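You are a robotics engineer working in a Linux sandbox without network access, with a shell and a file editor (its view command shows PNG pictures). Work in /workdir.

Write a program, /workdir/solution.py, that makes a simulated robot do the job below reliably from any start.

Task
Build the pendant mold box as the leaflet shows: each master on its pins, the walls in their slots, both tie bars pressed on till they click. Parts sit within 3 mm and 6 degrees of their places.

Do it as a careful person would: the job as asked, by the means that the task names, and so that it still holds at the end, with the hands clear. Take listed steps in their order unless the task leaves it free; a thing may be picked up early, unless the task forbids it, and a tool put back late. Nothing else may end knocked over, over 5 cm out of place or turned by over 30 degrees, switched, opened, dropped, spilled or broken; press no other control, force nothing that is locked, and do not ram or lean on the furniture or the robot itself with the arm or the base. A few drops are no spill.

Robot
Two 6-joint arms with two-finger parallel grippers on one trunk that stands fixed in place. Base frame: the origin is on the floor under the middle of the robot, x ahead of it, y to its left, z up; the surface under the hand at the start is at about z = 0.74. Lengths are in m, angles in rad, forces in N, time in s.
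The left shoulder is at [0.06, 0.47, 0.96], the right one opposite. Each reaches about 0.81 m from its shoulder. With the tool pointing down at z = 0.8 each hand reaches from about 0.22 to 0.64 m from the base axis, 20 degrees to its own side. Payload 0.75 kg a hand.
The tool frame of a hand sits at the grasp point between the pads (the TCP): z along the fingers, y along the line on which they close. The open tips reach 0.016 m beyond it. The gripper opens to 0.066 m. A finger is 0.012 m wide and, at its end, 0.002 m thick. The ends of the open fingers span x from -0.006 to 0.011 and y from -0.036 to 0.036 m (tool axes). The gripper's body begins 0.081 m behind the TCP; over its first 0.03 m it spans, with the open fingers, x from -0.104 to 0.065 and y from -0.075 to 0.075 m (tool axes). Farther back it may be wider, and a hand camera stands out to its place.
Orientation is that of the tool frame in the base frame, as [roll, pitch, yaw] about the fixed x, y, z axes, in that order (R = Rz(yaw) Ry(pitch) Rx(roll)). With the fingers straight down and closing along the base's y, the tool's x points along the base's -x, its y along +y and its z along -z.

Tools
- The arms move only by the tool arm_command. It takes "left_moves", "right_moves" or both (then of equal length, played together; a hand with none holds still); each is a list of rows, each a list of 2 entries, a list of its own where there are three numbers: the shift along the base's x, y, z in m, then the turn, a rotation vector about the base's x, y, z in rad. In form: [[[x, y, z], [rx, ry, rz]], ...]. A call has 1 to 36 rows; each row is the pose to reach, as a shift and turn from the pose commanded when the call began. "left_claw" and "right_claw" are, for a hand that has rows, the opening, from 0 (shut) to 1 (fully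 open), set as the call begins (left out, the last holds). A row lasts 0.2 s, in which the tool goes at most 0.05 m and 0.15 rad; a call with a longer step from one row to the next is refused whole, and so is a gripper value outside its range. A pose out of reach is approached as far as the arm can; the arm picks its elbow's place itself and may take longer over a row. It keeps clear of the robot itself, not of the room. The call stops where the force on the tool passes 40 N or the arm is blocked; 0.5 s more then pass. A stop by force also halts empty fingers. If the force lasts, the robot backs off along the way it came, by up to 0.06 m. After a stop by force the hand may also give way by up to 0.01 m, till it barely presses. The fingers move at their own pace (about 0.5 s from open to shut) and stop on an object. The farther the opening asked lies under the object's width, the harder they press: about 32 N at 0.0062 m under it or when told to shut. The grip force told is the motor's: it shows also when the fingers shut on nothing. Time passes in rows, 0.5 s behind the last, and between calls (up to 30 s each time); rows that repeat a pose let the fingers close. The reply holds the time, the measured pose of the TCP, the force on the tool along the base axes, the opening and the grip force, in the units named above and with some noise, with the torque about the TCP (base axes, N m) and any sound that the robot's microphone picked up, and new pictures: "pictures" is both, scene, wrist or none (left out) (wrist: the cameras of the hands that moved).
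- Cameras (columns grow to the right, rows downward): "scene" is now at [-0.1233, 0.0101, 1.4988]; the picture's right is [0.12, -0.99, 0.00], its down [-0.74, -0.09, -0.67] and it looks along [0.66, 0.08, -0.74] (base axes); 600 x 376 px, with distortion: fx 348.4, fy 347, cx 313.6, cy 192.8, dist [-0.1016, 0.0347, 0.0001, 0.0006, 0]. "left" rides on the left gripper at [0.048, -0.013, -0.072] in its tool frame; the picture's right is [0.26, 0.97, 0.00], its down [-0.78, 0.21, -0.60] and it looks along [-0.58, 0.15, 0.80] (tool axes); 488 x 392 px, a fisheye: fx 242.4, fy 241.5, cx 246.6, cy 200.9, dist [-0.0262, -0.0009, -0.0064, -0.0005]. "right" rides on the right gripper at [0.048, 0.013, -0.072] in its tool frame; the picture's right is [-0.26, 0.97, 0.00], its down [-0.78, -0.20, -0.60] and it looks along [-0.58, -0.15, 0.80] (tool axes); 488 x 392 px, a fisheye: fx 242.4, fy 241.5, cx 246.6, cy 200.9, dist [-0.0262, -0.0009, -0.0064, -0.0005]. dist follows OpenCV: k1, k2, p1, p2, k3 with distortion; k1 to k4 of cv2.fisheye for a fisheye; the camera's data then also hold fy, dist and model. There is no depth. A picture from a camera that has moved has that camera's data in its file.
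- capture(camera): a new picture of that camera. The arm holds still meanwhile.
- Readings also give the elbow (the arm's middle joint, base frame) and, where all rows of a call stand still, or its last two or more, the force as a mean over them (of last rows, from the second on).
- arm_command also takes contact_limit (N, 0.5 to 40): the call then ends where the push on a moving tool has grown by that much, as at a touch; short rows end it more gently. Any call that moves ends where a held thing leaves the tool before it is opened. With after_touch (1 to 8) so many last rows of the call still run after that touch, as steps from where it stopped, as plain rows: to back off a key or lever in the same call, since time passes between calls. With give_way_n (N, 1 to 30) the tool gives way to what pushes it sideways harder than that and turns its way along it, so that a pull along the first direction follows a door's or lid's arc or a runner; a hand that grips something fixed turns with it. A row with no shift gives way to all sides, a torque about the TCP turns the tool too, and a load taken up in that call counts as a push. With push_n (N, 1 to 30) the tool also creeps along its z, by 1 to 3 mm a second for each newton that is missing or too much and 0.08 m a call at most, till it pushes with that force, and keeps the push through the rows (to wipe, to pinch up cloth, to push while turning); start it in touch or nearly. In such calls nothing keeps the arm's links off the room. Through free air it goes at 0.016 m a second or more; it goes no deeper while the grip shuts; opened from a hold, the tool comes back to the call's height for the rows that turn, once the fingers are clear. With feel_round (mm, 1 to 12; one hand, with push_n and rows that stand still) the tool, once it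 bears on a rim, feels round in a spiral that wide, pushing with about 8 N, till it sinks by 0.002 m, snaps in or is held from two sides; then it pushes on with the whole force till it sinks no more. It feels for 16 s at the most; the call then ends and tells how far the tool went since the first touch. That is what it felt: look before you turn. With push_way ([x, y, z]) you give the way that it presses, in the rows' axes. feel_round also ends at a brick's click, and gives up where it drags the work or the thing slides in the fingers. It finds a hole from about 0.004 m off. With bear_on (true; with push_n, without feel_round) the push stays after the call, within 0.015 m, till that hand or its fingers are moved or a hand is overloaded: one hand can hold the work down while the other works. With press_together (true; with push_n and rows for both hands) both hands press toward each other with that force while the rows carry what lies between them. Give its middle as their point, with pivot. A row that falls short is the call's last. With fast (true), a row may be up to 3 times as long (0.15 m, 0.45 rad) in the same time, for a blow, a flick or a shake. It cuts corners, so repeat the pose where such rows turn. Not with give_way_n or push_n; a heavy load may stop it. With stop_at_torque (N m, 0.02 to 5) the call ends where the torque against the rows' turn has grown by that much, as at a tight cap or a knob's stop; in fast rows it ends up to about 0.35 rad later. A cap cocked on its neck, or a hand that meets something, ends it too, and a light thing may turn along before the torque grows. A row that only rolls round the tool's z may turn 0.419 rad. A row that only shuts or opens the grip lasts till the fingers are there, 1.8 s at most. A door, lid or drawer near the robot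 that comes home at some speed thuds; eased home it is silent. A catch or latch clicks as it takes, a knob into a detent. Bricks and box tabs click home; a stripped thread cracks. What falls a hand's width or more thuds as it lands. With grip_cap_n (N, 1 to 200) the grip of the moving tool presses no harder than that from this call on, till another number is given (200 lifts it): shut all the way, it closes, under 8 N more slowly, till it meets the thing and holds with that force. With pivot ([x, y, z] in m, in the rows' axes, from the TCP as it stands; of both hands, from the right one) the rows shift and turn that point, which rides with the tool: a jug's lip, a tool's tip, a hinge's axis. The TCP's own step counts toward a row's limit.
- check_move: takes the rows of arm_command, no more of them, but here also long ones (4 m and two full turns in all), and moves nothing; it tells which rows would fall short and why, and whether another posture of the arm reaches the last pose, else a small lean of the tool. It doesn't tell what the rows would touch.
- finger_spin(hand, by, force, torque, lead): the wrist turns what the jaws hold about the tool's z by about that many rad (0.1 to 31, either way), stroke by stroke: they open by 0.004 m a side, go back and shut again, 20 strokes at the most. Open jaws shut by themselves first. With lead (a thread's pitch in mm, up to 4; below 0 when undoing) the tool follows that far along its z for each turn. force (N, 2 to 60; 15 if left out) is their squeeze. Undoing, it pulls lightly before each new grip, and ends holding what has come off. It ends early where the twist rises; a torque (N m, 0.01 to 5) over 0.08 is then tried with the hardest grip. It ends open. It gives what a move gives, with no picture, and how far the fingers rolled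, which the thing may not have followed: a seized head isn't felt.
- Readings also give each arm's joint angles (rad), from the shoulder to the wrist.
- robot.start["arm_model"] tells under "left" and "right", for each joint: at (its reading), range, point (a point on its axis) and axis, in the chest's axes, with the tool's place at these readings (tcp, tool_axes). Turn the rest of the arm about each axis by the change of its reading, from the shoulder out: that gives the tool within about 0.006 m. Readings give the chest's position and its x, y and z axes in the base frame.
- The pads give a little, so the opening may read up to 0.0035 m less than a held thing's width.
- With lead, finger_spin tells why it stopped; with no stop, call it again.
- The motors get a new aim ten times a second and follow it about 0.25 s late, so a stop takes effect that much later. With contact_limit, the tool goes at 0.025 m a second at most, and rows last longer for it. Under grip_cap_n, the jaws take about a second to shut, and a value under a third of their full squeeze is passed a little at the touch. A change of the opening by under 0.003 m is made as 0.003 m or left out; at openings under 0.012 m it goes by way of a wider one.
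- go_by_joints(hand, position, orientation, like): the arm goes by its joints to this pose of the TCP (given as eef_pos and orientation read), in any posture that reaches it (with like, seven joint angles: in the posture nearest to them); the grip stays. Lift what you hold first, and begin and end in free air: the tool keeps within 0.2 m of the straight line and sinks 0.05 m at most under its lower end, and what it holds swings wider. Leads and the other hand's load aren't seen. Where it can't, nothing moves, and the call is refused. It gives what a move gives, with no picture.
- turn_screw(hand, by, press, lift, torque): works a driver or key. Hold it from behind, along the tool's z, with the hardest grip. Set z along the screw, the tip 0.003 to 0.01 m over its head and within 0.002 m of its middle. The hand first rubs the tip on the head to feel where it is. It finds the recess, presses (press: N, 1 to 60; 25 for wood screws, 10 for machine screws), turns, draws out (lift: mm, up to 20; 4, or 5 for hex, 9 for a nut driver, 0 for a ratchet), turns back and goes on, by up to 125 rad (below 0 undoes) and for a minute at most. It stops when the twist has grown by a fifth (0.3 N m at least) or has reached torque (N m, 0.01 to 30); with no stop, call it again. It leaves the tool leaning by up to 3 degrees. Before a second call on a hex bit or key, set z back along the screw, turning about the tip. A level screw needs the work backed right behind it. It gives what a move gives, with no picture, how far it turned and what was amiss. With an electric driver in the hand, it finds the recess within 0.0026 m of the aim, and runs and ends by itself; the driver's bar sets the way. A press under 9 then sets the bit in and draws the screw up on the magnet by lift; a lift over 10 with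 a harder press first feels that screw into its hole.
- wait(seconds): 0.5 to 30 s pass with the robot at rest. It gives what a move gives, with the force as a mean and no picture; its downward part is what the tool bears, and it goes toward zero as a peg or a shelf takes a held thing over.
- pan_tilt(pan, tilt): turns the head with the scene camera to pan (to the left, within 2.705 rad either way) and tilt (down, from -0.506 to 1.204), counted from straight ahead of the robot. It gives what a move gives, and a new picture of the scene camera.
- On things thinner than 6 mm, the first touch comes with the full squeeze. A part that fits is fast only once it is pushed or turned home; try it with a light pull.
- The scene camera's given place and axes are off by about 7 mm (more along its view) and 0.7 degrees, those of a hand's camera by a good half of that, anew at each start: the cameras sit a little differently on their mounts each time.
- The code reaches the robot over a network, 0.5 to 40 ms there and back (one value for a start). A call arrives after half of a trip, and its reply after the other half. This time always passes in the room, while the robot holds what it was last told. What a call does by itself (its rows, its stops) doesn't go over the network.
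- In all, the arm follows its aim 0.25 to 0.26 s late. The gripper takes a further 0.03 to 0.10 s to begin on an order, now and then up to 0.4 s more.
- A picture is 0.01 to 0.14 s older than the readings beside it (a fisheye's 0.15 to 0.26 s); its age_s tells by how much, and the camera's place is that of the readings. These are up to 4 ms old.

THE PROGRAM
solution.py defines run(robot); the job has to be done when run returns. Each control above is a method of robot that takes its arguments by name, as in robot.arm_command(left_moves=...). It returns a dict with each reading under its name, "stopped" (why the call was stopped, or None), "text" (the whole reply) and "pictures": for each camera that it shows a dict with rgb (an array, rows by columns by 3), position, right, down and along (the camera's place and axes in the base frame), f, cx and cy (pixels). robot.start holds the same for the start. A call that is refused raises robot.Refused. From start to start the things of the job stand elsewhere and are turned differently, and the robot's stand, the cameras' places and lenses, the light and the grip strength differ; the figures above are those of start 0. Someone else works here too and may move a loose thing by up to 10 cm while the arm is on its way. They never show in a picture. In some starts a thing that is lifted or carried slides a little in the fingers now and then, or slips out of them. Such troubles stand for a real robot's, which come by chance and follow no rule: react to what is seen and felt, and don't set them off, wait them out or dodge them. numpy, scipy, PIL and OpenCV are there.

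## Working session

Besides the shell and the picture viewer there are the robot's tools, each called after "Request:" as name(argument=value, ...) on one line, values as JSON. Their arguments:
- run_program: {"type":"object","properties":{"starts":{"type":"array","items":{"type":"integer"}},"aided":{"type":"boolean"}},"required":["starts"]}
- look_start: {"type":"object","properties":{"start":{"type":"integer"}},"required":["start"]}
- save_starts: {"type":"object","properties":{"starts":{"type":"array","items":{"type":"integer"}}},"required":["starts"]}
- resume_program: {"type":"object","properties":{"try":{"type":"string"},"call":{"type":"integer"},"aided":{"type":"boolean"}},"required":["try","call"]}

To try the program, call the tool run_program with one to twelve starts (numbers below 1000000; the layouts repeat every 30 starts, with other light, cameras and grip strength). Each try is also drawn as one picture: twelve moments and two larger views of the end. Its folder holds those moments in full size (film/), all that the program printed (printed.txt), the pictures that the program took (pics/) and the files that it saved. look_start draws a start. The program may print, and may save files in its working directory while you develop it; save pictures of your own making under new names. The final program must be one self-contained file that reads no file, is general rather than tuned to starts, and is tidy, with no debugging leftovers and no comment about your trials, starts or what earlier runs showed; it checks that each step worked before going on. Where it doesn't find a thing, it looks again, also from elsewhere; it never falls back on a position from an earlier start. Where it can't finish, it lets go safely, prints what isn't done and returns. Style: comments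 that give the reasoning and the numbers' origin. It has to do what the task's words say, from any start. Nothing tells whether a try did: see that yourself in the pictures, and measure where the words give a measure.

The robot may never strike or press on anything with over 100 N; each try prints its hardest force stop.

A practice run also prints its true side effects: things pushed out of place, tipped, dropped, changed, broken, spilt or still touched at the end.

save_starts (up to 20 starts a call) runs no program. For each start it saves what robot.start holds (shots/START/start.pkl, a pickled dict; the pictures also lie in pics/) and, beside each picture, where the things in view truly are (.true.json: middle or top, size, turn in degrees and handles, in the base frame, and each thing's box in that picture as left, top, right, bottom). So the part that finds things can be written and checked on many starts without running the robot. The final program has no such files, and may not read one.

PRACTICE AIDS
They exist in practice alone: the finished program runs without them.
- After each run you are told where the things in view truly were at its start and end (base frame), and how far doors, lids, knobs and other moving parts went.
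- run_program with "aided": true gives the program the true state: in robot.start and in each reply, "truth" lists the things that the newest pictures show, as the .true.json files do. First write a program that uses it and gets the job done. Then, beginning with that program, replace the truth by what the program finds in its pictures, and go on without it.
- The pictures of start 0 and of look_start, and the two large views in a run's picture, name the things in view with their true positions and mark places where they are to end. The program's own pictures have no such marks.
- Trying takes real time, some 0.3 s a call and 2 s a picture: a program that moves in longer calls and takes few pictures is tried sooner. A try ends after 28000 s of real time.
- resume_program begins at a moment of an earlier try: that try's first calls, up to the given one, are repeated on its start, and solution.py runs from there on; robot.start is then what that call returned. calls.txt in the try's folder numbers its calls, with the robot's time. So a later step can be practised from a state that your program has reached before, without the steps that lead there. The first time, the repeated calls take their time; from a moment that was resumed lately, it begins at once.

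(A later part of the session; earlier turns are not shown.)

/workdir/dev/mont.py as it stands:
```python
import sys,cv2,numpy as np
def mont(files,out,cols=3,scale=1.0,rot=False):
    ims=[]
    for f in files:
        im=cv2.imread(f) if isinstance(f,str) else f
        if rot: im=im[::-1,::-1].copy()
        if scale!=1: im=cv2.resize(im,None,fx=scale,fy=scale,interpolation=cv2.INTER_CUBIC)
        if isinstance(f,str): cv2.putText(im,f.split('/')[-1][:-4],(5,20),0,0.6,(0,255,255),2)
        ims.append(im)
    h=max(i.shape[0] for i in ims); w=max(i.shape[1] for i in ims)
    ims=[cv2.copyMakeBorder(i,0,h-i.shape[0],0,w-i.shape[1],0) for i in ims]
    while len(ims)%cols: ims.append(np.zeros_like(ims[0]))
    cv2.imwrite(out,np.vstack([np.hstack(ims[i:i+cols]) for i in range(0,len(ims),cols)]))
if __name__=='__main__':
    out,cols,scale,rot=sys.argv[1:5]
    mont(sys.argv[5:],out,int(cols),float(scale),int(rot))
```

```bash
cd /workdir && cat src/6_job.py; cat dev/rec.py; cat dev/ld.py; cat dev/sum.sh
```

```text
# ---------------------------------------------------------------- the job

# Wrist views of the table for the left hand, mirrored for the right: x, y, z, heading and pitch in degrees.
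# The first two take in all that the hands reach; the others look past the fingers and behind things.
LOOKOUTS = ((0.29, 0.17, 0.98, 0, 0), (0.46, 0.19, 0.98, 0, -10), (0.36, 0.06, 0.96, -40, 0),
            (0.5, 0.3, 0.97, 15, -10), (0.24, 0.33, 0.98, -50, 0), (0.24, 0.05, 0.98, -60, 0))
EMPTY = 0.7 * MM  # shut on nothing the fingers read 0, on a wall at least 1.5 mm


def entry_height(model):
    """How far above its place a part first meets the pins, posts or pegs."""
    return PIN_TOP if model in MASTERS else POST_TOP if model in WALLS else PEG_TOP - 45 * MM


class Job:
    def __init__(self, robot):
        self.robot, self.world, self.planner = robot, Map(robot), None
        self.arms = (self.world.left, self.world.right)
        self.drags = 0
        self.latched = set()  # bars that have clicked
        self.shaken = False  # whether the last step broke off

    def todo(self):
        """The places that are still empty."""
        return [k for k, (_, place) in enumerate(PLACES)
                if all(norm((part.seat - place)[:3, 3]) > MM for part in self.world.load(self.world.base))]

    def wanted(self):
        return [thing for thing in self.world.missing() if thing is not self.world.leaflet]

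    def unlatched(self):
        return [part for part in self.world.load(self.world.base) if part.model is BAR and part not in self.latched]

    # ------------------------------------------------------------ getting about and looking

    def park(self, arm):
        """Out of the other hand's way and of the head's view."""
        target = hand_pose(0.3, np.sign(SHOULDER[arm.name][1]) * 0.44, 1.04, 0)
        if arm.miss(target) > 0.04:
            arm.move(*self.route(arm, target), within=0.03)

    def route(self, arm, target):
        return self.planner.route(arm, target) if self.planner else [target]

    def travel(self, arm, target, **options):
        self.park(self.arms[arm is self.world.left])
        arm.move(*self.route(arm, target), **options)

    def survey(self):
        """Looks over the table till every thing has been found."""
        world = self.world
        if any(thing.model.hue is None for thing in world.missing()):
            for arm in self.arms:
                self.park(arm)
            for pan in (0, 0.25, -0.25):
                self.robot.pan_tilt(pan=pan, tilt=0.87)
                world.look(world.head, 0)
                if all(thing.model.hue is not None for thing in world.missing()):
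                    break
        for first in range(0, len(LOOKOUTS), 2):
            for arm, side in zip(self.arms, (1, -1)):
                for x, y, z, heading, pitch in LOOKOUTS[first:first + 2]:
                    if not self.wanted() and (first or self.planner):
                        return
                    self.travel(arm, hand_pose(x, side * y, z, side * heading * DEG, pitch * DEG), within=0.03,
                                **({} if arm.held else arm.claw(OPENING)))
                    world.look(arm, 0.45)

    def see(self, arm, *things):
        """Looks, and insists on these things being in the picture."""
        view = self.world.look(arm)
        for thing in things:
            if thing not in view.seen:
                raise Trouble("the %s was not where it was expected" % thing.model.name)
        return view

    # ------------------------------------------------------------ taking and setting down

    def grasp(self, plan, play=PLAY):
        """Comes down on a thing by sight and shuts the fingers on it."""
        world, arm, part = self.world, plan.arm, plan.part
        planned, whole = world.pose(part), part.carrier or part

        def tool():
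            moved = change(planned, world.pose(part))
            if not whole.known or norm(moved[:3]) > 15 * MM or norm(moved[3:]) > 12 * DEG:
                raise Trouble("the %s has been moved" % part.model.name)
            return world.pose(part) @ plan.grasp

        self.travel(arm, arm.above(backed(tool())), **arm.claw(plan.width + 2 * play))
        world.look(arm)
        above = backed(tool())
        arm.failures.append(tool())
        arm.move(above, step=0.02, within=3 * MM)
        self.see(arm, whole)
        arm.move(tool(), step=0.012, within=2 * MM)
        # The pads square the thing up between them; the rest of the hand's miss stays in the grip.
        seat = from_vector(to_vector(inv(arm.tool()) @ tool()) * (1, 0, 1, 0, 1, 0)) @ inv(plan.grasp)
        arm.grip(0)
        if abs(arm.gap + 1.5 * MM - plan.width) > 4 * MM or arm.gap < EMPTY:
            arm.grip(plan.width + 2 * play)
            raise Trouble("the fingers missed the %s" % part.model.name)
        arm.failures.pop()
        return seat

    def pick(self, plan):
        arm, part = plan.arm, plan.part
        part.seat = self.grasp(plan)
        # Out of a slot it has to go straight up; off the table it goes back the way the hand came.
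        way = [] if part.carrier else [backed(arm.tool())]
        arm.held, part.carrier = part, arm
        arm.leeway = spread(2, [2, 5, 1]) if part.model in MASTERS else spread([1.5, 1.2, 1], [1, 1.5, 0.2])
        arm.move(*way, arm.above(way[0] if way else arm.tool()), step=0.015, within=0.02)
        self.see(arm, part)

    def let_go(self, arm, play):
        """Opens just enough to clear the thing, with no strain on it, and lifts off."""
        arm.follow([arm.tool()], force=TOUCH)
        arm.held = None
        arm.grip(arm.gap + 2 * MM + play)
        arm.move(backed(arm.tool()), step=0.012, within=0.02)

    def set_down(self, arm, tool):
        """Puts the held part on the table, with the hand at about this pose."""
        world, part = self.world, arm.held
        self.travel(arm, arm.above(backed(tool)))
        world.look(arm)
        tool = shift(z=TABLE - apply(tool @ part.seat, part.model.solids[0].points)[:, 2].min()) @ tool
        arm.failures.append(tool)
        arm.move(backed(tool), shift(z=5 * MM) @ tool, step=0.015)
        arm.failures.pop()
        arm.follow([shift(z=-2 * MM) @ tool], step=0.004, force=TOUCH)
        world.put(arm, part, world.pose(part), 3, 5)
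        self.let_go(arm, 2 * PLAY)
        self.see(arm, part)

    def drag(self, plan, poses):
        """Pulls the base along by a post."""
        world, arm = self.world, plan.arm
        self.grasp(plan, 12 * MM)
        grasp = inv(poses[0]) @ arm.tool()
        pull = 10 * unit((poses[-1] @ grasp - arm.tool())[:3, 3])  # the base slides under about 11 N
        arm.follow(list(poses[::-2][::-1] @ grasp), step=0.012, force=pull)
        world.put(arm, world.base, arm.tool() @ inv(plan.grasp), 8, 7)
        self.let_go(arm, 20 * MM)
        arm.move(arm.above(arm.tool()), within=0.02)
        self.see(arm, world.base)

    # ------------------------------------------------------------ putting parts in

    def lower(self, arm, target, off, entry):
        """Lowers the held part step by step till something bears it; tells whether that is its seat.

        Each step aims only a little under where the hand has got to, and what it falls short by is
        made up by force. A command far below would tilt the hand and push the part aside.
        """
        model, push, entered = arm.held.model, 0, False
        while off()[2] > -6 * MM and push < 10:
            height = off()[2]
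            step = 8 * MM if 9 * MM < height < entry - 4 * MM else np.clip(height - entry + 3 * MM, 3 * MM, 6 * MM)
            target[2, 3] = arm.tool()[2, 3] - step
            if not arm.follow([target], step=0.003, force=-push * UP):
                raise Trouble("the %s was stopped on its way in" % model.name)
            sunk = height - off()[2]
            trace("down", arm, off(), push * MM)
            if sunk < 0.8 * MM and arm.force[2] > 5:
                break
            push = max(push + min((step - sunk) / MM, 3) - 0.7, 0)
            if not entered and off()[2] < entry - 4 * MM:
                # From here on the fit guides the part. A wall with one end on a post, though, swings in
                # the fingers under 2 N, which only a picture shows.
                entered = True
                if model in WALLS:
                    self.see(arm, arm.held)
                    if norm(off()[3:5]) > 2 * DEG:
                        return False
                target[:2, 3] = arm.tool()[:2, 3]
        if model not in WALLS:
            self.world.look(arm)
        trace("borne", arm, off(), push * MM)
        return off()[2] < min(0.55 * entry, 7 * MM) and norm(off()[:2]) < 4 * MM and norm(off()[3:]) < 5 * DEG

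    def insert(self, arm, carrier, seat, entry):
        """Sets the held part into its seat on the base or the rack; tells whether it went in.

        The arm arrives within about a millimetre, which is just the play of the fits; so a try that
        ends on the rim is taken back and made afresh, and nothing is forced.
        """
        world, part = self.world, arm.held

        def tool_at(height):
            return shift(*aside, height) @ world.pose(carrier) @ seat @ inv(part.seat)

        def off():
            return change(world.pose(carrier) @ seat, world.pose(part))

        def hover(lift):
            if norm(change(planned, world.pose(carrier))[:3]) > 15 * MM:
                raise Trouble("the %s has been moved" % carrier.model.name)
            if norm(change(gripped, part.seat)[3:]) > 8 * DEG:  # the hand may not have room like that
                raise Trouble("the %s has swung in the fingers" % part.model.name)
            arm.move(tool_at(entry + lift), step=0.015, within=0.4 * lift)
            self.see(arm, part, carrier)
            return arm.miss(tool_at(entry + lift)) < 2 * MM

        planned, gripped, aside = world.pose(carrier), part.seat, np.zeros(2)
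        self.travel(arm, arm.above(tool_at(0)))
        self.see(arm, part, carrier)
        hover(12 * MM)
        for attempt in range(6):
            any(hover(4 * MM) for _ in range(3))
            trace("hover", arm, off(), 0)
            before = part.seat
            if self.lower(arm, tool_at(0), off, entry):
                part.carrier, part.seat = carrier, seat
                self.let_go(arm, PLAY)
                return True
            arm.follow([shift(z=entry + 8 * MM - off()[2]) @ arm.tool()], step=0.006, force=TOUCH)
            self.see(arm, part, carrier)
            # An end that was pushed up has met something, so the next try shuns that end. With no such hint
            # and after repeated misses, the aim goes round by the golden angle, in case the sight is biased.
            lean = (arm.tool() @ part.seat - arm.tool() @ before)[:2, 2]
            if part.model not in MASTERS and norm(lean) > 1 * DEG:
                aside = np.clip(aside + 0.8 * MM * unit(lean), -2 * MM, 2 * MM)
            elif attempt:
                aside = 1.2 * MM * np.array([np.cos(2.4 * attempt), np.sin(2.4 * attempt)])
        arm.failures.append(tool_at(0))
        return False

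    def build_in(self, arm, seat):
        world, part = self.world, arm.held
        arm.sounds.clear()
        if not self.insert(arm, world.base, seat, entry_height(part.model)):
            self.put_aside(arm)
            raise Trouble("the %s did not go in" % part.model.name)
        if arm.clicked():
            self.latched.add(part)
        if world.sits(self.see(arm, world.base), part) is False:
            print("does not sit", part.model.name)

    def latch(self, bar):
        """Presses a bar on with the shut fingertips; a grip on it could lever it off again."""
        world = self.world
        plan = max((self.planner.pressing(arm, bar) for arm in self.arms),
                   key=lambda plan: plan.merit - 3 * norm(plan.arm.tool()[:3, 3] - world.pose(bar)[:3, 3]))
        arm = plan.arm
        if plan.merit < IMPOSSIBLE:
            raise Trouble("no hand reaches the tie bar to press it")

        def tool(height):
            return shift(z=height) @ world.pose(bar) @ plan.grasp

        self.travel(arm, arm.above(tool(0)), **arm.claw(0))
        self.see(arm, world.base)
        arm.move(tool(10 * MM), step=0.015, within=3 * MM)
        self.see(arm, world.base)
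        arm.follow([tool(-3 * MM)], step=0.004, force=TOUCH)
        arm.sounds.clear()
        arm.press(30)
        arm.move(tool(20 * MM), step=0.012, within=0.02)
        if not arm.clicked():
            arm.failures.append(tool(8 * MM))
            raise Trouble("the tie bar did not click")
        self.latched.add(bar)

    # ------------------------------------------------------------ deciding what comes next

    def bring_base_near(self):
        plan, poses, in_the_way = self.planner.drag(self.todo(), 2 + self.drags)
        if plan.merit < IMPOSSIBLE:
            raise Trouble("there is no room to pull the base within reach")
        if not in_the_way:
            self.drags += 1
            return self.drag(plan, poses)
        part, margin = in_the_way[0], prism(rectangle(0.115, 0.095), -PLATE, 0)
        keep_out = [(BASE.solids[0], T) for T in poses[::2]] + [(solid, plan.goal) for solid in BASE.solids + [margin]]
        self.pass_on(self.planner.relay(part, next(T for model, T in PLACES if model is part.model), plan.goal, keep_out))

    def pass_on(self, plan):
        if plan.merit < IMPOSSIBLE:
            raise Trouble("no hand can take the %s" % plan.part.model.name)
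        self.pick(plan)
        self.set_down(plan.arm, plan.goal @ plan.grasp)

    def deliver(self, arm):
        """Goes on with a part that is still in the hand after a setback: to its place, or back for a new grip."""
        world, part, todo = self.world, arm.held, self.todo()
        if part not in world.look(arm).seen:
            # Either the background misleads, or the part dangles by a corner; bare table tells which.
            tool = self.planner.free_spot(arm)
            arm.move(arm.above(arm.tool(), 0.08), arm.above(tool, 0.08), step=0.015, within=0.02)
            if part not in world.look(arm).seen:
                return self.set_down(arm, tool)
        if part.model is PLACES[todo[0]][0]:
            seats = [seat for k in todo if PLACES[k][0] is part.model for seat in ways_round(*PLACES[k])]
            merit, best = self.planner.onward(arm, world.pose(world.base) @ seats, BASE.rest)
            if merit > -0.5:
                return self.build_in(arm, seats[best])
        self.put_aside(arm)

    def put_aside(self, arm):
        """Frees the hand: a wall goes back into the rack, any other part on the table."""
        world, model = self.world, arm.held.model
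        if model not in WALLS:
            return self.set_down(arm, self.planner.free_spot(arm))
        seats = [seat for _, slot in RACK_SEATS for seat in ways_round(model, slot)
                 if all(norm(slot[:3, 3] - other.seat[:3, 3]) > 0.01 for other in world.load(world.rack))]
        _, best = self.planner.onward(arm, world.pose(world.rack) @ seats, TABLE + RACK.height)
        if not self.insert(arm, world.rack, seats[best], RACK.height - seats[best][2, 3]):
            raise Trouble("the %s did not go back into the rack" % model.name)

    def recover(self):
        """After a setback: finds out what the hands hold, and lifts them clear."""
        for arm in self.arms:
            lost = arm.held is not None and arm.gap < EMPTY
            if lost:
                arm.held.known, arm.held.carrier, arm.held = False, None, None
                self.robot.wait(seconds=2)  # till it has come to rest
            if arm.tool()[2, 3] < raised(arm.tool())[2, 3] - 0.01:
                arm.follow([arm.above(arm.tool())], step=0.012)
            if lost:
                arm.grip(OPENING)
                self.world.look(arm)

    def step(self):
        world, todo = self.world, self.todo()
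        if self.wanted():
            self.survey()
        if self.wanted():
            raise Trouble("the %s was not found" % self.wanted()[0].model.name)
        planner = self.planner = self.planner or Planner(world)
        for arm in self.arms:
            if arm.held:
                return self.deliver(arm)
        if self.unlatched():
            return self.latch(self.unlatched()[0])
        if planner.overreach(todo)(world.pose(world.base)[None])[0] > 4 * MM * self.drags:
            return self.bring_base_near()
        model = PLACES[todo[0]][0]
        parts = [part for part in world.things if part.model is model and part.carrier is not world.base]
        plans = {k: best_of(planner.direct(arm, part, PLACES[k][1]) for part in parts for arm in self.arms)
                 for k in todo if PLACES[k][0] is model}
        # Of two like places, the harder wall goes first, while there is a choice; of the bars, the easier.
        k = (min if model in WALLS else max)(plans, key=lambda k: plans[k].merit)
        if plans[k].merit > (IMPOSSIBLE if model in WALLS else 1.5):
            self.pick(plans[k])
            self.build_in(plans[k].arm, plans[k].goal)
        elif model in WALLS or all(planner.placing(arm, parts[0], PLACES[k][1])[0].max() < IMPOSSIBLE for arm in self.arms):
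            self.bring_base_near()
        else:
            self.pass_on(best_of(planner.relay(part, PLACES[k][1]) for part in parts))


    def attempt(self, action):
        """Runs an action, after clearing up behind the last one if that failed; gives what went wrong, if anything."""
        try:
            if self.shaken:
                self.recover()
            self.shaken = False
            action()
        except (Trouble, self.robot.Refused) as trouble:
            self.shaken = True
            return trouble

    def left_to_do(self):
        return (["the %s is not in its place" % PLACES[k][0].name for k in self.todo()]
                + ["a tie bar has not clicked"] * len(self.unlatched()))

    def withdraw(self):
        """Sets down what a hand may still hold, and takes both hands well clear."""
        for arm in self.arms:
            if arm.held:
                self.set_down(arm, self.planner.free_spot(arm))
            self.park(arm)


def run(robot):
    job, trouble, fruitless, least = Job(robot), None, 0, np.inf
    # A part takes up to four steps when all goes well; twelve without one more part in place are given up.
    while job.left_to_do() and fruitless < 12:
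        trouble = job.attempt(job.step) or trouble
        done = len(job.todo()) + len(job.left_to_do())
        fruitless, least = (fruitless + 1) * (done >= least), min(done, least)
    any(job.attempt(job.withdraw) is None for _ in range(3))
    if job.left_to_do():
        print("Not done: %s. The last trouble: %s." % ("; ".join(job.left_to_do()), trouble))


# ======== development recorder
import pickle,time,traceback,copy,io
np.set_printoptions(linewidth=200,suppress=True)
U6=np.r_[[MM]*3,[DEG]*3]
import sys,types,builtins
_m=types.ModuleType('sol')
for _k,_v in list(globals().items()):
    if isinstance(_v,type) and _v.__module__==__name__: _v.__module__='sol';setattr(_m,_k,_v)
sys.modules['sol']=_m
def print(*a):
    with open('log.txt','a') as f: builtins.print(*a,file=f)
class Rec:
    n=0;job=None;looks=0;last=''
class Proxy:
    def __init__(s,r): s.__dict__['r']=r
    def __getattr__(s,k):
        v=getattr(s.r,k)
        if k in('start','Refused'): return v
        def call(**kw):
            Rec.n+=1;rep=v(**kw)
            if k=='arm_command':
                Rec.last=rep['text']
                extra=[l for l in rep['text'].split('\n') if not l.startswith(('time','left_','right_','chest','head pan','left joints','right joints','stops so far'))]
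                extra=[l for l in extra if l!='stopped=None']
                if extra or rep['stopped']: print('   [%d] %s | %s'%(Rec.n,' / '.join(extra)[:400],'S' if rep['stopped'] else '-'))
            return rep
        return call
def overlay(m,view,sc=2):
    P=view.picture;im=cv2.resize(P.rgb[...,::-1],None,fx=sc,fy=sc,interpolation=cv2.INTER_CUBIC)
    for t in [t for t in m.loose() if t.known]+([view.eye.held] if view.eye.held else []):
        e,s=m.shape(t)
        if not len(e): continue
        T=inv(view.eye.camera())@m.pose(t);e=visible_edges(P,T,e,s,m.screens(view.eye,t))
        for u in P.project(apply(T,e.point)): cv2.circle(im,tuple(int(v) for v in np.round((u*sc+(sc-1)/2)*8)),5,(0,255,0) if t in view.seen else (0,0,255),-1,cv2.LINE_AA,3)
    return im
class Pk(pickle.Pickler):
    def persistent_id(s,o):
        if isinstance(o,Proxy): return 'robot'
        if isinstance(o,Model): return o.name
def dump(o,name):
    with open(name,'wb') as f: Pk(f).dump(o)
FITS=[]
_locate=locate
def locate(*a,**k):
    f=_locate(*a,**k);FITS.append((a[1],a[2],f));return f
def fitline(thing):
    if not FITS: return ''
    T,C,f=FITS[-1];d=to_vector(inv(T)@f.T)
    return '%s sh%.2f m%.0f d%s'%(thing.model.name[:5],f.share,d@np.linalg.inv(C)@d,(d/U6).round(1))
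LINES=[]
_obs=Map.observe
def observe(s,view,thing,*a):
    FITS.clear();r=_obs(s,view,thing,*a)
    if r is False or r and (thing is s.base and view.eye.held or a): LINES.append(('LOST ' if r is False else 'found ' if a else '')+fitline(thing))
    return r
Map.observe=observe
_held=Map.observe_held
def observe_held(s,view):
    FITS.clear();p=view.eye.held;old=p.seat;r=_held(s,view)
    LINES.append('held %s sh%s d%s'%(p.model.name[:5],'/'.join('%.2f'%((f[2].share+f[2].plain)/2) for f in FITS),(to_vector(inv(old)@p.seat)/U6).round(1)));return r
Map.observe_held=observe_held
_cap=Map.capture
def capture(s,eye):
    v=_cap(s,eye);Rec.looks+=1
    if SAVE:
        g=[(a,a.glances) for a in(s.left,s.right)]
        for a,_ in g: a.glances=[0]*5
        P=copy.copy(v.picture);P.smooth=None;P.blocked=None;P.rgb=cv2.imencode('.png',P.rgb)[1]
        dump((s,eye,P),'look%03d.pkl'%Rec.looks)
        for a,x in g: a.glances=x
    return v
Map.capture=capture
_look=Map.look
def look(s,eye,*a):
    LINES.clear();t0=time.process_time();v=_look(s,eye,*a)
    print('  L%d[%d] %s %.1fs seen:%s | %s'%(Rec.looks,Rec.n,eye.name[0],time.process_time()-t0,','.join(sorted(t.model.name[:2] for t in v.seen)),' | '.join(LINES)))
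    if SAVE: cv2.imwrite('look%03d.jpg'%Rec.looks,overlay(s,v),[cv2.IMWRITE_JPEG_QUALITY,88])
    return v
Map.look=look
def trace(tag,arm,d=None,lag=0):
    if d is None: d=change(arm.reading,arm.command)
    print('  %s[%d] %s lag%.1f F%s gap%.1f'%(tag,Rec.n,(d/U6).round(1),lag*1000,arm.force.round(0),arm.gap*1000))
_latch=Job.latch
def latch(s,bar): print('LATCH[%d]'%Rec.n);return _latch(s,bar)
Job.latch=latch
def wrapstep(name):
    f=getattr(Job,name)
    def g(s,plan,*a,**k):
        if isinstance(plan,Arm): print('%s[%d] %s %s'%(name.upper(),Rec.n,plan.name,plan.held.model.name))
        else: print('%s[%d] %s %s at %s merit %.1f lean %.0f width %.0f'%(name.upper(),Rec.n,plan.arm.name,plan.part.model.name,s.world.pose(plan.part)[:2,3].round(3),plan.merit,np.arccos(-plan.grasp[2,2])/DEG,plan.width*1000))
        return f(s,plan,*a,**k)
    setattr(Job,name,g)
for _n in('pick','insert','set_down','drag','deliver'): wrapstep(_n)
_survey=Job.survey
def survey(s): print('SURVEY[%d]'%Rec.n,[t.model.name for t in s.world.missing()][:4]);return _survey(s)
Job.survey=survey
_sits=Map.sits
def sits(s,view,part):
    FITS.clear();r=_sits(s,view,part);print('  sits',r,fitline(part));return r
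Map.sits=sits
CALLS=[]
_read=Arm.read
def read(s,rep): _read(s,rep);s.torque=np.array(rep[s.name+'_wrist_torque'])
Arm.read=read
_send=Arm.send
def send(s,commands,**o):
    r=_send(s,commands,**o);CALLS.append((Rec.n,s.name,r,s.command,s.reading,s.force,s.torque,s.sag,s.band,s.gap,o));return r
Arm.send=send
_init=Job.__init__
def init(s,robot): Rec.job=s;_init(s,robot)
Job.__init__=init
_tinit=Trouble.__init__
def tinit(s,*a): print('TROUBLE[%d]'%Rec.n,*a);_tinit(s,*a)
Trouble.__init__=tinit
SAVE=True
_run=run
def run(robot):
    t0=time.time()
    try: _run(Proxy(robot))
    except Exception: print(traceback.format_exc()[-1500:]);builtins.print(traceback.format_exc()[-200:])
    pickle.dump(CALLS,open('calls.pkl','wb'))
    builtins.print('END placed',10-len(Rec.job.todo()),'latched',len(Rec.job.latched),'calls',Rec.n,'looks',Rec.looks,'real %.0fs cpu %.0fs'%(time.time()-t0,time.process_time()))
import sys,pickle,time;sys.path.insert(0,'/workdir');sys.path.insert(0,'/workdir/dev')
import sol
from sol import *
from mont import mont
np.set_printoptions(linewidth=200,suppress=True)
U6=np.r_[[MM]*3,[DEG]*3]
MODELS={m.name:m for m in vars(sol).values() if isinstance(m,Model)}
class Un(pickle.Unpickler):
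    def persistent_load(s,k): return None if k=='robot' else MODELS[k]
def load(run,n):
    """map, view as they were right after capture"""
    m,eye,P=Un(open('/workdir/runs/%s/look%03d.pkl'%(run,n),'rb')).load()
    if len(m.things[0].slots)==3:
        keep=np.r_[np.arange(18),np.concatenate([18+6*k+np.array([0,1,5]) for k in range(13)])]
        x=np.zeros(96);x[keep]=m.x;Pn=np.zeros((96,96));Pn[np.ix_(keep,keep)]=m.P;m.x,m.P=x,Pn
        for k,t in enumerate(m.things): t.slots=18+6*k+np.arange(6);x[t.slots[2]]=t.model.rest
    m.left.offset,m.right.offset,m.head.offset=m.x[:6],m.x[6:12],m.x[12:18]
    for a in (m.left,m.right):
        if not hasattr(a,'leeway'): a.leeway=spread(1,1)
    rgb=cv2.imdecode(P.rgb,1);R=P.pose
    d=dict(rgb=rgb,f=P.focal[0],fy=P.focal[1],cx=P.centre[0],cy=P.centre[1],dist=P.dist,model='fisheye' if P.fisheye else 'x',right=R[:3,0],down=R[:3,1],along=R[:3,2],position=R[:3,3])
    return m,View(d,eye)
def overlay(m,view,sc=2):
    P=view.picture;im=cv2.resize(P.rgb[...,::-1],None,fx=sc,fy=sc,interpolation=cv2.INTER_CUBIC)
    for t in [t for t in m.loose() if t.known]+([view.eye.held] if view.eye.held else []):
        e,s=m.shape(t)
        if not len(e): continue
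        T=inv(view.eye.camera())@m.pose(t);e=visible_edges(P,T,e,s,m.screens(view.eye,t))
        for u in P.project(apply(T,e.point)): cv2.circle(im,tuple(int(v) for v in np.round((u*sc+(sc-1)/2)*8)),5,(0,255,0) if t in view.seen else (0,0,255),-1,cv2.LINE_AA,3)
    return im
#!/bin/sh
# compact events of runs
for d in "$@"; do echo "== $d"; grep -vE "^  (L[0-9]|hover|down|borne|press|sits True|sits None)|^(PICK|INSERT|SET_DOWN|LATCH|SURVEY\[0)|^  File|^    |^Traceback|^$|sank and bears|\] stops so far[^/]*$" $d/log.txt | cut -c1-${W:-150}; grep -o "L[0-9]*\[[0-9]*\].*LOST [a-z]* .\{0,20\}" $d/log.txt | sed 's/ .*LOST/ LOST/' | tr '\n' ';'; 
awk '/^INSERT/{if(n)printf "%s%d ",k,n;k=substr($3,1,2);n=0}/^  hover/{n++}END{printf "%s%d\n",k,n}' $d/log.txt; done
```

```bash
cd /workdir; ls runs | tail -30; ls dev
```

```text
019_start15
019_start16
019_start17
019_start18
019_start19
019_start6
019_start7
019_start8
020_start20
020_start22
020_start23
020_start25
020_start27
020_start28
020_start29
020_start36
020_start41
020_start79
021_start100
021_start101
021_start102
021_start103
021_start104
021_start105
021_start106
021_start107
021_start108
021_start25
021_start27
021_start41
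a3.py
a4.py
a5.py
acq.pkl
acq.py
acq2.py
base_explore.py
cam.py
collect.py
fing.pkl
fing0.py
fing1.py
kin.py
lays.py
ld.py
mont.py
motion.py
ov.py
probe.py
rec.py
st.py
sum.sh
survey.py
t1.py
t10.py
t11.py
t12.py
t13.py
t14.py
t15.py
t16.py
t17.py
t18.py
t19.py
t2.py
t20.py
t21.py
t22.py
t23.py
t24.py
t25.py
t26.py
t27.py
t28.py
t3.py
t30.py
t31.py
t32.py
t33.py
t34.py
t35.py
t36.py
t37.py
t4.py
t5.py
t6.py
t7.py
t8.py
t9.py
```

```bash
cd /workdir && grep -n "" runs/021_start106/log.txt | sed -n 1,60p | cut -c1-200; ls runs/021_start106 | head -30; cat dev/mont.py
```

```text
1:SURVEY[0] ['leaflet', 'base', 'rack', 'flower master']
2:  L1[4] s 8.7s seen:ba,le,ra | found leafl sh1.00 m0 d[ 0.1  0.5  0.6 -0.4 -0.3  0.1] | found base sh0.86 m2 d[-0.  -0.  -1.6  0.2 -1.  -0. ] | found rack sh0.81 m23 d[ -2.5   5.3 -12.4  -4.4  -0.1 
3:  L2[6] l 3.6s seen:ba,he,ra,te | found teard sh0.99 m0 d[-0.5 -0.2  1.3  0.8 -0.8  0.1] | found heart sh0.92 m0 d[-0.  -0.1 -0.5 -0.1  0.4  0. ]
4:  L3[8] l 1.8s seen:ba,ra,ti | found tie b sh0.91 m8 d[ 2.3 -0.2 -1.4  1.3  0.9  0.4]
5:  L4[11] r 1.8s seen:ba,di,fl,te,ti | found disc  sh1.00 m2 d[ 0.   0.  -7.8  0.3 -0.1  0. ] | found flowe sh0.99 m0 d[-0.1 -0.   0.2  0.6 -0.5 -0. ] | found tie b sh0.98 m2 d[ 1.   1.5 -2.8 -0.3  0
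6:  L5[13] r 0.2s seen:ti,ti | 
7:PICK[13] right flower master at [ 0.385 -0.165] merit 3.8 lean 0 width 33
8:  L6[16] r 0.1s seen:di,fl,te,ti | 
9:  L7[19] r 0.2s seen:di,fl,te | 
10:  L8[23] r 0.7s seen:fl,te,ti | held flowe sh0.87 d[-0.2 -0.2  1.6  0.4  0.6 -0.1]
11:INSERT[23] right flower master
12:  L9[26] r 0.4s seen:ba,di,fl,ra | held flowe sh0.86 d[ 0.  0. -0.  0.  0. -0.] | base sh0.97 m3 d[-0.8  2.8  5.   0.2  0.2 -0.5]
13:  L10[28] r 0.3s seen:ba,fl,ra | held flowe sh0.88 d[ 0. -0.  0. -0. -0.  0.] | base sh0.94 m5 d[-0.1 -1.1  0.2  0.1  0.7  0.2]
14:  L11[33] r 0.1s seen:ba,fl | held flowe sh0.90 d[ 0.  0.  0.  0. -0. -0.] | base sh0.94 m3 d[ 0.9  1.  -1.2  0.2  0.1  0. ]
15:  L12[36] r 0.1s seen:ba,fl | held flowe sh0.92 d[ 0. -0.  0.  0. -0. -0.] | base sh0.95 m5 d[ 0.4 -0.1  1.8  0.1  0.1 -0. ]
16:  hover[36] [-0.9 -0.7 10.1 -0.2  0.2  0.1] lag0.0 F[-2. -4. -0.] gap32.8
17:  down[37] [ 0.4  0.1  2.9  0.1 -0.2 -0.1] lag0.0 F[2. 2. 0.] gap32.8
18:  down[38] [ 0.4  0.5  2.2  0.1 -0.2 -0.1] lag0.0 F[-1. -3.  1.] gap32.8
19:  down[39] [ 0.5  1.1 -0.7  0.1 -0.  -0.1] lag1.6 F[-3. -7.  3.] gap32.8
20:  down[40] [ 0.6  1.1 -0.8  0.2 -0.  -0.1] lag1.0 F[-0.  0. 10.] gap32.8
21:  L13[41] r 0.1s seen:ba,fl | held flowe sh0.90 d[ 0.  0.  0. -0. -0.  0.] | base sh0.90 m2 d[-0.6 -0.6 -0.  -0.2  0.1  0. ]
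22:  borne[41] [-0.   0.6 -0.7  0.1  0.1 -0.1] lag1.0 F[-0.  0. 10.] gap32.8
23:  L14[45] r 0.5s seen:ba,di,ra | 
24:  sits True flowe sh0.84 m0 d[-0.  -0.3 -0.  -0.3  0.1 -0. ]
25:PICK[45] left heart master at [0.196 0.177] merit 6.1 lean 35 width 38
26:  L15[50] l 0.1s seen:he | 
27:  L16[53] l 0.1s seen:he | 
28:  L17[57] l 0.1s seen:he | held heart sh0.97 d[-0.5 -0.2  0.7 -0.1  0.2 -0.8]
29:SET_DOWN[57] left heart master
30:  L18[59] l 0.6s seen:he,ra,ti | held heart sh0.89 d[-0.  -0.  -0.1 -0.   0.  -0. ]
31:  L19[65] l 0.2s seen:he,ti | 
32:PICK[65] left heart master at [0.545 0.239] merit 3.9 lean 0 width 32
33:  L20[67] l 0.2s seen:ba,he,ra | 
34:  L21[69] l 0.2s seen:he | 
35:  L22[73] l 0.9s seen:ba,he,ra | held heart sh0.78/0.76 d[-0.7  0.4  0.5 -0.6 -0.1  0.6] | base sh0.93 m1 d[-1.1 -2.4 -0.2 -0.2  0.1  0.1]
36:INSERT[73] left heart master
37:  L23[75] l 0.6s seen:ba,di,he,ra,te,ti | held heart sh0.79/0.80 d[ 0. -0.  0. -0.  0.  0.] | base sh0.93 m1 d[-0.2  1.2  2.5  0.4 -0.  -0. ]
38:  L24[77] l 1.3s seen:ba,he | held heart sh0.68/0.72/0.81 d[ 0.  -0.   0.1  0.   0.1  0. ] | base sh0.78 m2 d[ 1.4 -0.5 -0.   0.1 -0.2 -0.1]
39:   [78] stopped in row 1 (left hand): the held thing left the tool; the commanded pose is now the measured one | S
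40:TROUBLE[78] the left arm was stopped on its way
41:  L25[82] l 0.8s seen:ba,di,ra,te,ti | 
42:SURVEY[82] ['heart master']
43:  L26[84] l 0.7s seen:ba,ra,te,ti | 
44:  L27[86] l 0.4s seen:ba,ra,ti | 
45:  L28[89] r 1.1s seen:ba,di,te,ti | 
46:  L29[91] r 0.6s seen:ti,ti | 
47:  L30[94] l 1.2s seen:ba,di,ra,te,ti,ti | 
48:  L31[96] l 1.2s seen: | 
49:  L32[99] r 0.3s seen:ba,te,ti,ti | 
50:  L33[101] r 0.5s seen:ti | 
51:  L34[104] l 1.3s seen:ba,ra | 
52:  L35[106] l 0.9s seen:ba,di,ra,te,ti | 
53:  L36[109] r 1.1s seen: | 
54:  L37[111] r 0.9s seen:ba,di,te,ti | 
55:TROUBLE[111] the heart master was not found
56:SURVEY[111] ['heart master']
57:  L38[114] l 0.9s seen:ba,ra,te,ti | 
58:  L39[116] l 0.5s seen:ba,ra,ti | 
59:  L40[119] r 1.1s seen:ba,di,te,ti | 
60:  L41[121] r 0.8s seen:ti,ti | 
calls.pkl
calls.txt
film
film.png
log.txt
look001.jpg
look001.pkl
look002.jpg
look002.pkl
look003.jpg
look003.pkl
look004.jpg
look004.pkl
look005.jpg
look005.pkl
look006.jpg
look006.pkl
look007.jpg
look007.pkl
look008.jpg
look008.pkl
look009.jpg
look009.pkl
look010.jpg
look010.pkl
look011.jpg
look011.pkl
look012.jpg
look012.pkl
look013.jpg
import sys,cv2,numpy as np
def mont(files,out,cols=3,scale=1.0,rot=False):
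    ims=[]
    for f in files:
        im=cv2.imread(f) if isinstance(f,str) else f
        if rot: im=im[::-1,::-1].copy()
        if scale!=1: im=cv2.resize(im,None,fx=scale,fy=scale,interpolation=cv2.INTER_CUBIC)
        if isinstance(f,str): cv2.putText(im,f.split('/')[-1][:-4],(5,20),0,0.6,(0,255,255),2)
        ims.append(im)
    h=max(i.shape[0] for i in ims); w=max(i.shape[1] for i in ims)
    ims=[cv2.copyMakeBorder(i,0,h-i.shape[0],0,w-i.shape[1],0) for i in ims]
    while len(ims)%cols: ims.append(np.zeros_like(ims[0]))
    cv2.imwrite(out,np.vstack([np.hstack(ims[i:i+cols]) for i in range(0,len(ims),cols)]))
if __name__=='__main__':
    out,cols,scale,rot=sys.argv[1:5]
    mont(sys.argv[5:],out,int(cols),float(scale),int(rot))
```

```bash
cd /workdir && grep -l "left the tool" runs/0{16,17,18,19,20,21}_*/log.txt | while read f; do echo "== $f"; grep -B4 -A6 "left the tool" $f | grep -vE "^  (hover|down|borne)" | cut -c1-170; done
```

```text
== runs/018_start4/log.txt
  L124[433] r 0.6s seen:ba,ti | 
PICK[433] left tie bar at [ 0.402 -0.039] merit 3.3 lean 18 width 22
  L125[438] l 0.7s seen:ba,ti | 
  L126[441] l 0.2s seen:ba,ti | 
   [445] stopped in row 8 (left hand): the held thing left the tool; the commanded pose is now the measured one | S
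TROUBLE[445] the left arm was stopped on its way
  L127[449] l 2.5s seen:ba,ti | found tie b n331 sh0.88 m1 d[ 0.3  1.6  0.2  0.3 -0.4  0.2]
PICK[449] left tie bar at [ 0.376 -0.045] merit 3.3 lean 18 width 22
  L128[451] l 0.1s seen:ba,ti | 
  L129[453] l 0.6s seen:ti | 
  L130[458] l 0.6s seen:ba,ti | held tie b sh0.90 d[-0.3 -0.3  0.7 -0.1 -0.2 -0.1] | base n738 sh0.91 m5 d[-0.4 -0.9 -2.  -0.9 -0.  -0. ]
== runs/019_start13/log.txt
  L106[367] r 0.1s seen:ti | 
PICK[367] left tie bar at [ 0.299 -0.042] merit 3.5 lean 0 width 22
  L107[371] l 0.6s seen:ba,ti | 
  L108[373] l 0.1s seen:ti | 
   [377] stopped in row 8 (left hand): the held thing left the tool; the commanded pose is now the measured one | S
TROUBLE[377] the left arm was stopped on its way
  L109[381] l 0.7s seen:ba,ti | found tie b n293 sh0.91 m2 d[ 0.2  0.2 -0.4  0.1  0.5  0.1]
PICK[381] left tie bar at [ 0.296 -0.037] merit 3.5 lean 0 width 22
  L110[383] l 0.3s seen:ba,ti | 
  L111[386] l 0.1s seen:ti | 
  L112[391] l 1.8s seen:ba,ti | held tie b sh0.82/0.76 d[-0.9 -0.2 -0.4  1.2  0.1 -0.1] | base n559 sh0.87 m1 d[-0.5  2.5 -1.1  0.4 -0.3 -0.2]
== runs/019_start18/log.txt
  L5[13] r 0.4s seen:ba,fl,he,ti | 
PICK[13] right flower master at [ 0.464 -0.28 ] merit 3.7 lean 18 width 33
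  L6[15] r 0.2s seen:ba,di,fl,he,ti | 
  L7[18] r 0.2s seen:fl,ti | 
   [21] stopped in row 12 (right hand): the held thing left the tool; the commanded pose is now the measured one | S
TROUBLE[21] the right arm was stopped on its way
  L8[24] r 0.2s seen:fl,he,ti | found flowe n131 sh0.97 m1 d[-0.1  0.1 -1.7 -0.5 -0.7 -0.1]
PICK[24] right flower master at [ 0.489 -0.269] merit 3.7 lean 18 width 33
  L9[27] r 0.3s seen:ba,fl,he,ti | 
  L10[30] r 0.2s seen:fl,ti | 
  L11[34] r 1.2s seen:ba,fl,he,ti | held flowe sh0.88 d[ 0.4 -0.4  1.3 -1.3  0.  -0.2] | base n244 sh0.76 m1 d[-1.4  0.1  0.2  0.2  0.2  0. ]
== runs/020_start23/log.txt
TROUBLE[160] the long wall was not where it was expected
DELIVER[160] left long wall
INSERT[160] left long wall
  L48[162] l 1.7s seen:ba,lo,ra,ti | held long  sh0.12/0.30/0.54 d[ 5.6 -0.8  0.9 -1.8  8.9  1. ] | base n673 sh0.77 m7 d[-0.1  1.1  0.4  0.8 -0.1 -0.1]
   [163] stopped in row 3 (left hand): the held thing left the tool; the commanded pose is now the measured one | S
TROUBLE[163] the left arm was stopped on its way
  L49[167] l 1.1s seen:ba,ra,ti | 
SURVEY[167] ['long wall']
  L50[169] l 1.2s seen:ba,ra | 
  L51[171] l 1.5s seen:ba,ra,ti | 
  L52[174] r 0.8s seen:ti | 
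== runs/020_start27/log.txt
  L36[117] r 0.1s seen:te | 
  L37[120] r 0.2s seen:te | 
  L38[125] r 0.8s seen:te,ti | held teard sh0.87 d[ 0.1  0.5 -0.3 -0.3  0.7  0.1]
SET_DOWN[125] right teardrop master
   [126] heard: thud / stopped in row 11 (right hand): the held thing left the tool; the commanded pose is now the measured one | S
TROUBLE[126] the right arm was stopped on its way
  L39[129] r 0.8s seen:ba,te,ti | found teard n144 sh1.00 m1 d[ 0.1 -0.2 -1.8  0.5 -0.2  0. ]
PICK[129] left teardrop master at [ 0.291 -0.055] merit 3.9 lean 9 width 29
  L40[133] l 0.1s seen:te,ti | 
  L41[135] l 0.1s seen:te | 
  L42[142] l 0.7s seen:te,ti | held teard sh0.87 d[ 0.1 -0.5  1.7 -1.3  0.2  1.4]
== runs/021_start106/log.txt
  L22[73] l 0.9s seen:ba,he,ra | held heart sh0.78/0.76 d[-0.7  0.4  0.5 -0.6 -0.1  0.6] | base sh0.93 m1 d[-1.1 -2.4 -0.2 -0.2  0.1  0.1]
INSERT[73] left heart master
  L23[75] l 0.6s seen:ba,di,he,ra,te,ti | held heart sh0.79/0.80 d[ 0. -0.  0. -0.  0.  0.] | base sh0.93 m1 d[-0.2  1.2  2.5  0.4 -0.  -0. ]
  L24[77] l 1.3s seen:ba,he | held heart sh0.68/0.72/0.81 d[ 0.  -0.   0.1  0.   0.1  0. ] | base sh0.78 m2 d[ 1.4 -0.5 -0.   0.1 -0.2 -0.1]
   [78] stopped in row 1 (left hand): the held thing left the tool; the commanded pose is now the measured one | S
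TROUBLE[78] the left arm was stopped on its way
  L25[82] l 0.8s seen:ba,di,ra,te,ti | 
SURVEY[82] ['heart master']
  L26[84] l 0.7s seen:ba,ra,te,ti | 
  L27[86] l 0.4s seen:ba,ra,ti | 
  L28[89] r 1.1s seen:ba,di,te,ti | 
== runs/021_start27/log.txt
   [377] heard: snap | -
PICK[379] left tie bar at [0.249 0.074] merit 2.4 lean 9 width 22
  L104[383] l 0.8s seen:ba,ti | 
  L105[385] l 0.9s seen:ba,ti | 
   [389] heard: thud / stopped in row 12 (left hand): the held thing left the tool; the commanded pose is now the measured one | S
TROUBLE[389] the left arm was stopped on its way
  L106[392] l 1.1s seen:ba,ti | found tie b sh0.88 m8 d[ 2.   0.1 -1.6 -0.   0.9  0.1]
PICK[392] left tie bar at [0.249 0.077] merit 2.4 lean 9 width 22
  L107[395] l 0.5s seen:ba,ti | 
  L108[397] l 1.0s seen:ba,ti | 
  L109[403] l 0.9s seen:ba,ti | held tie b sh0.91 d[-1.3  0.   0.1  0.2 -0.1 -0.4] | base sh0.84 m0 d[ 0.6  0.7 -0.4 -0.2 -0.1 -0.2]grep: runs/016_*/log.txt: No such file or directory
```

```bash
cd /workdir && python3 dev/mont.py v/a.png 2 0.8 0 runs/021_start106/look024.jpg runs/021_start106/look025.jpg runs/020_start23/look048.jpg runs/020_start23/look049.jpg
```

```text
(no output)
```

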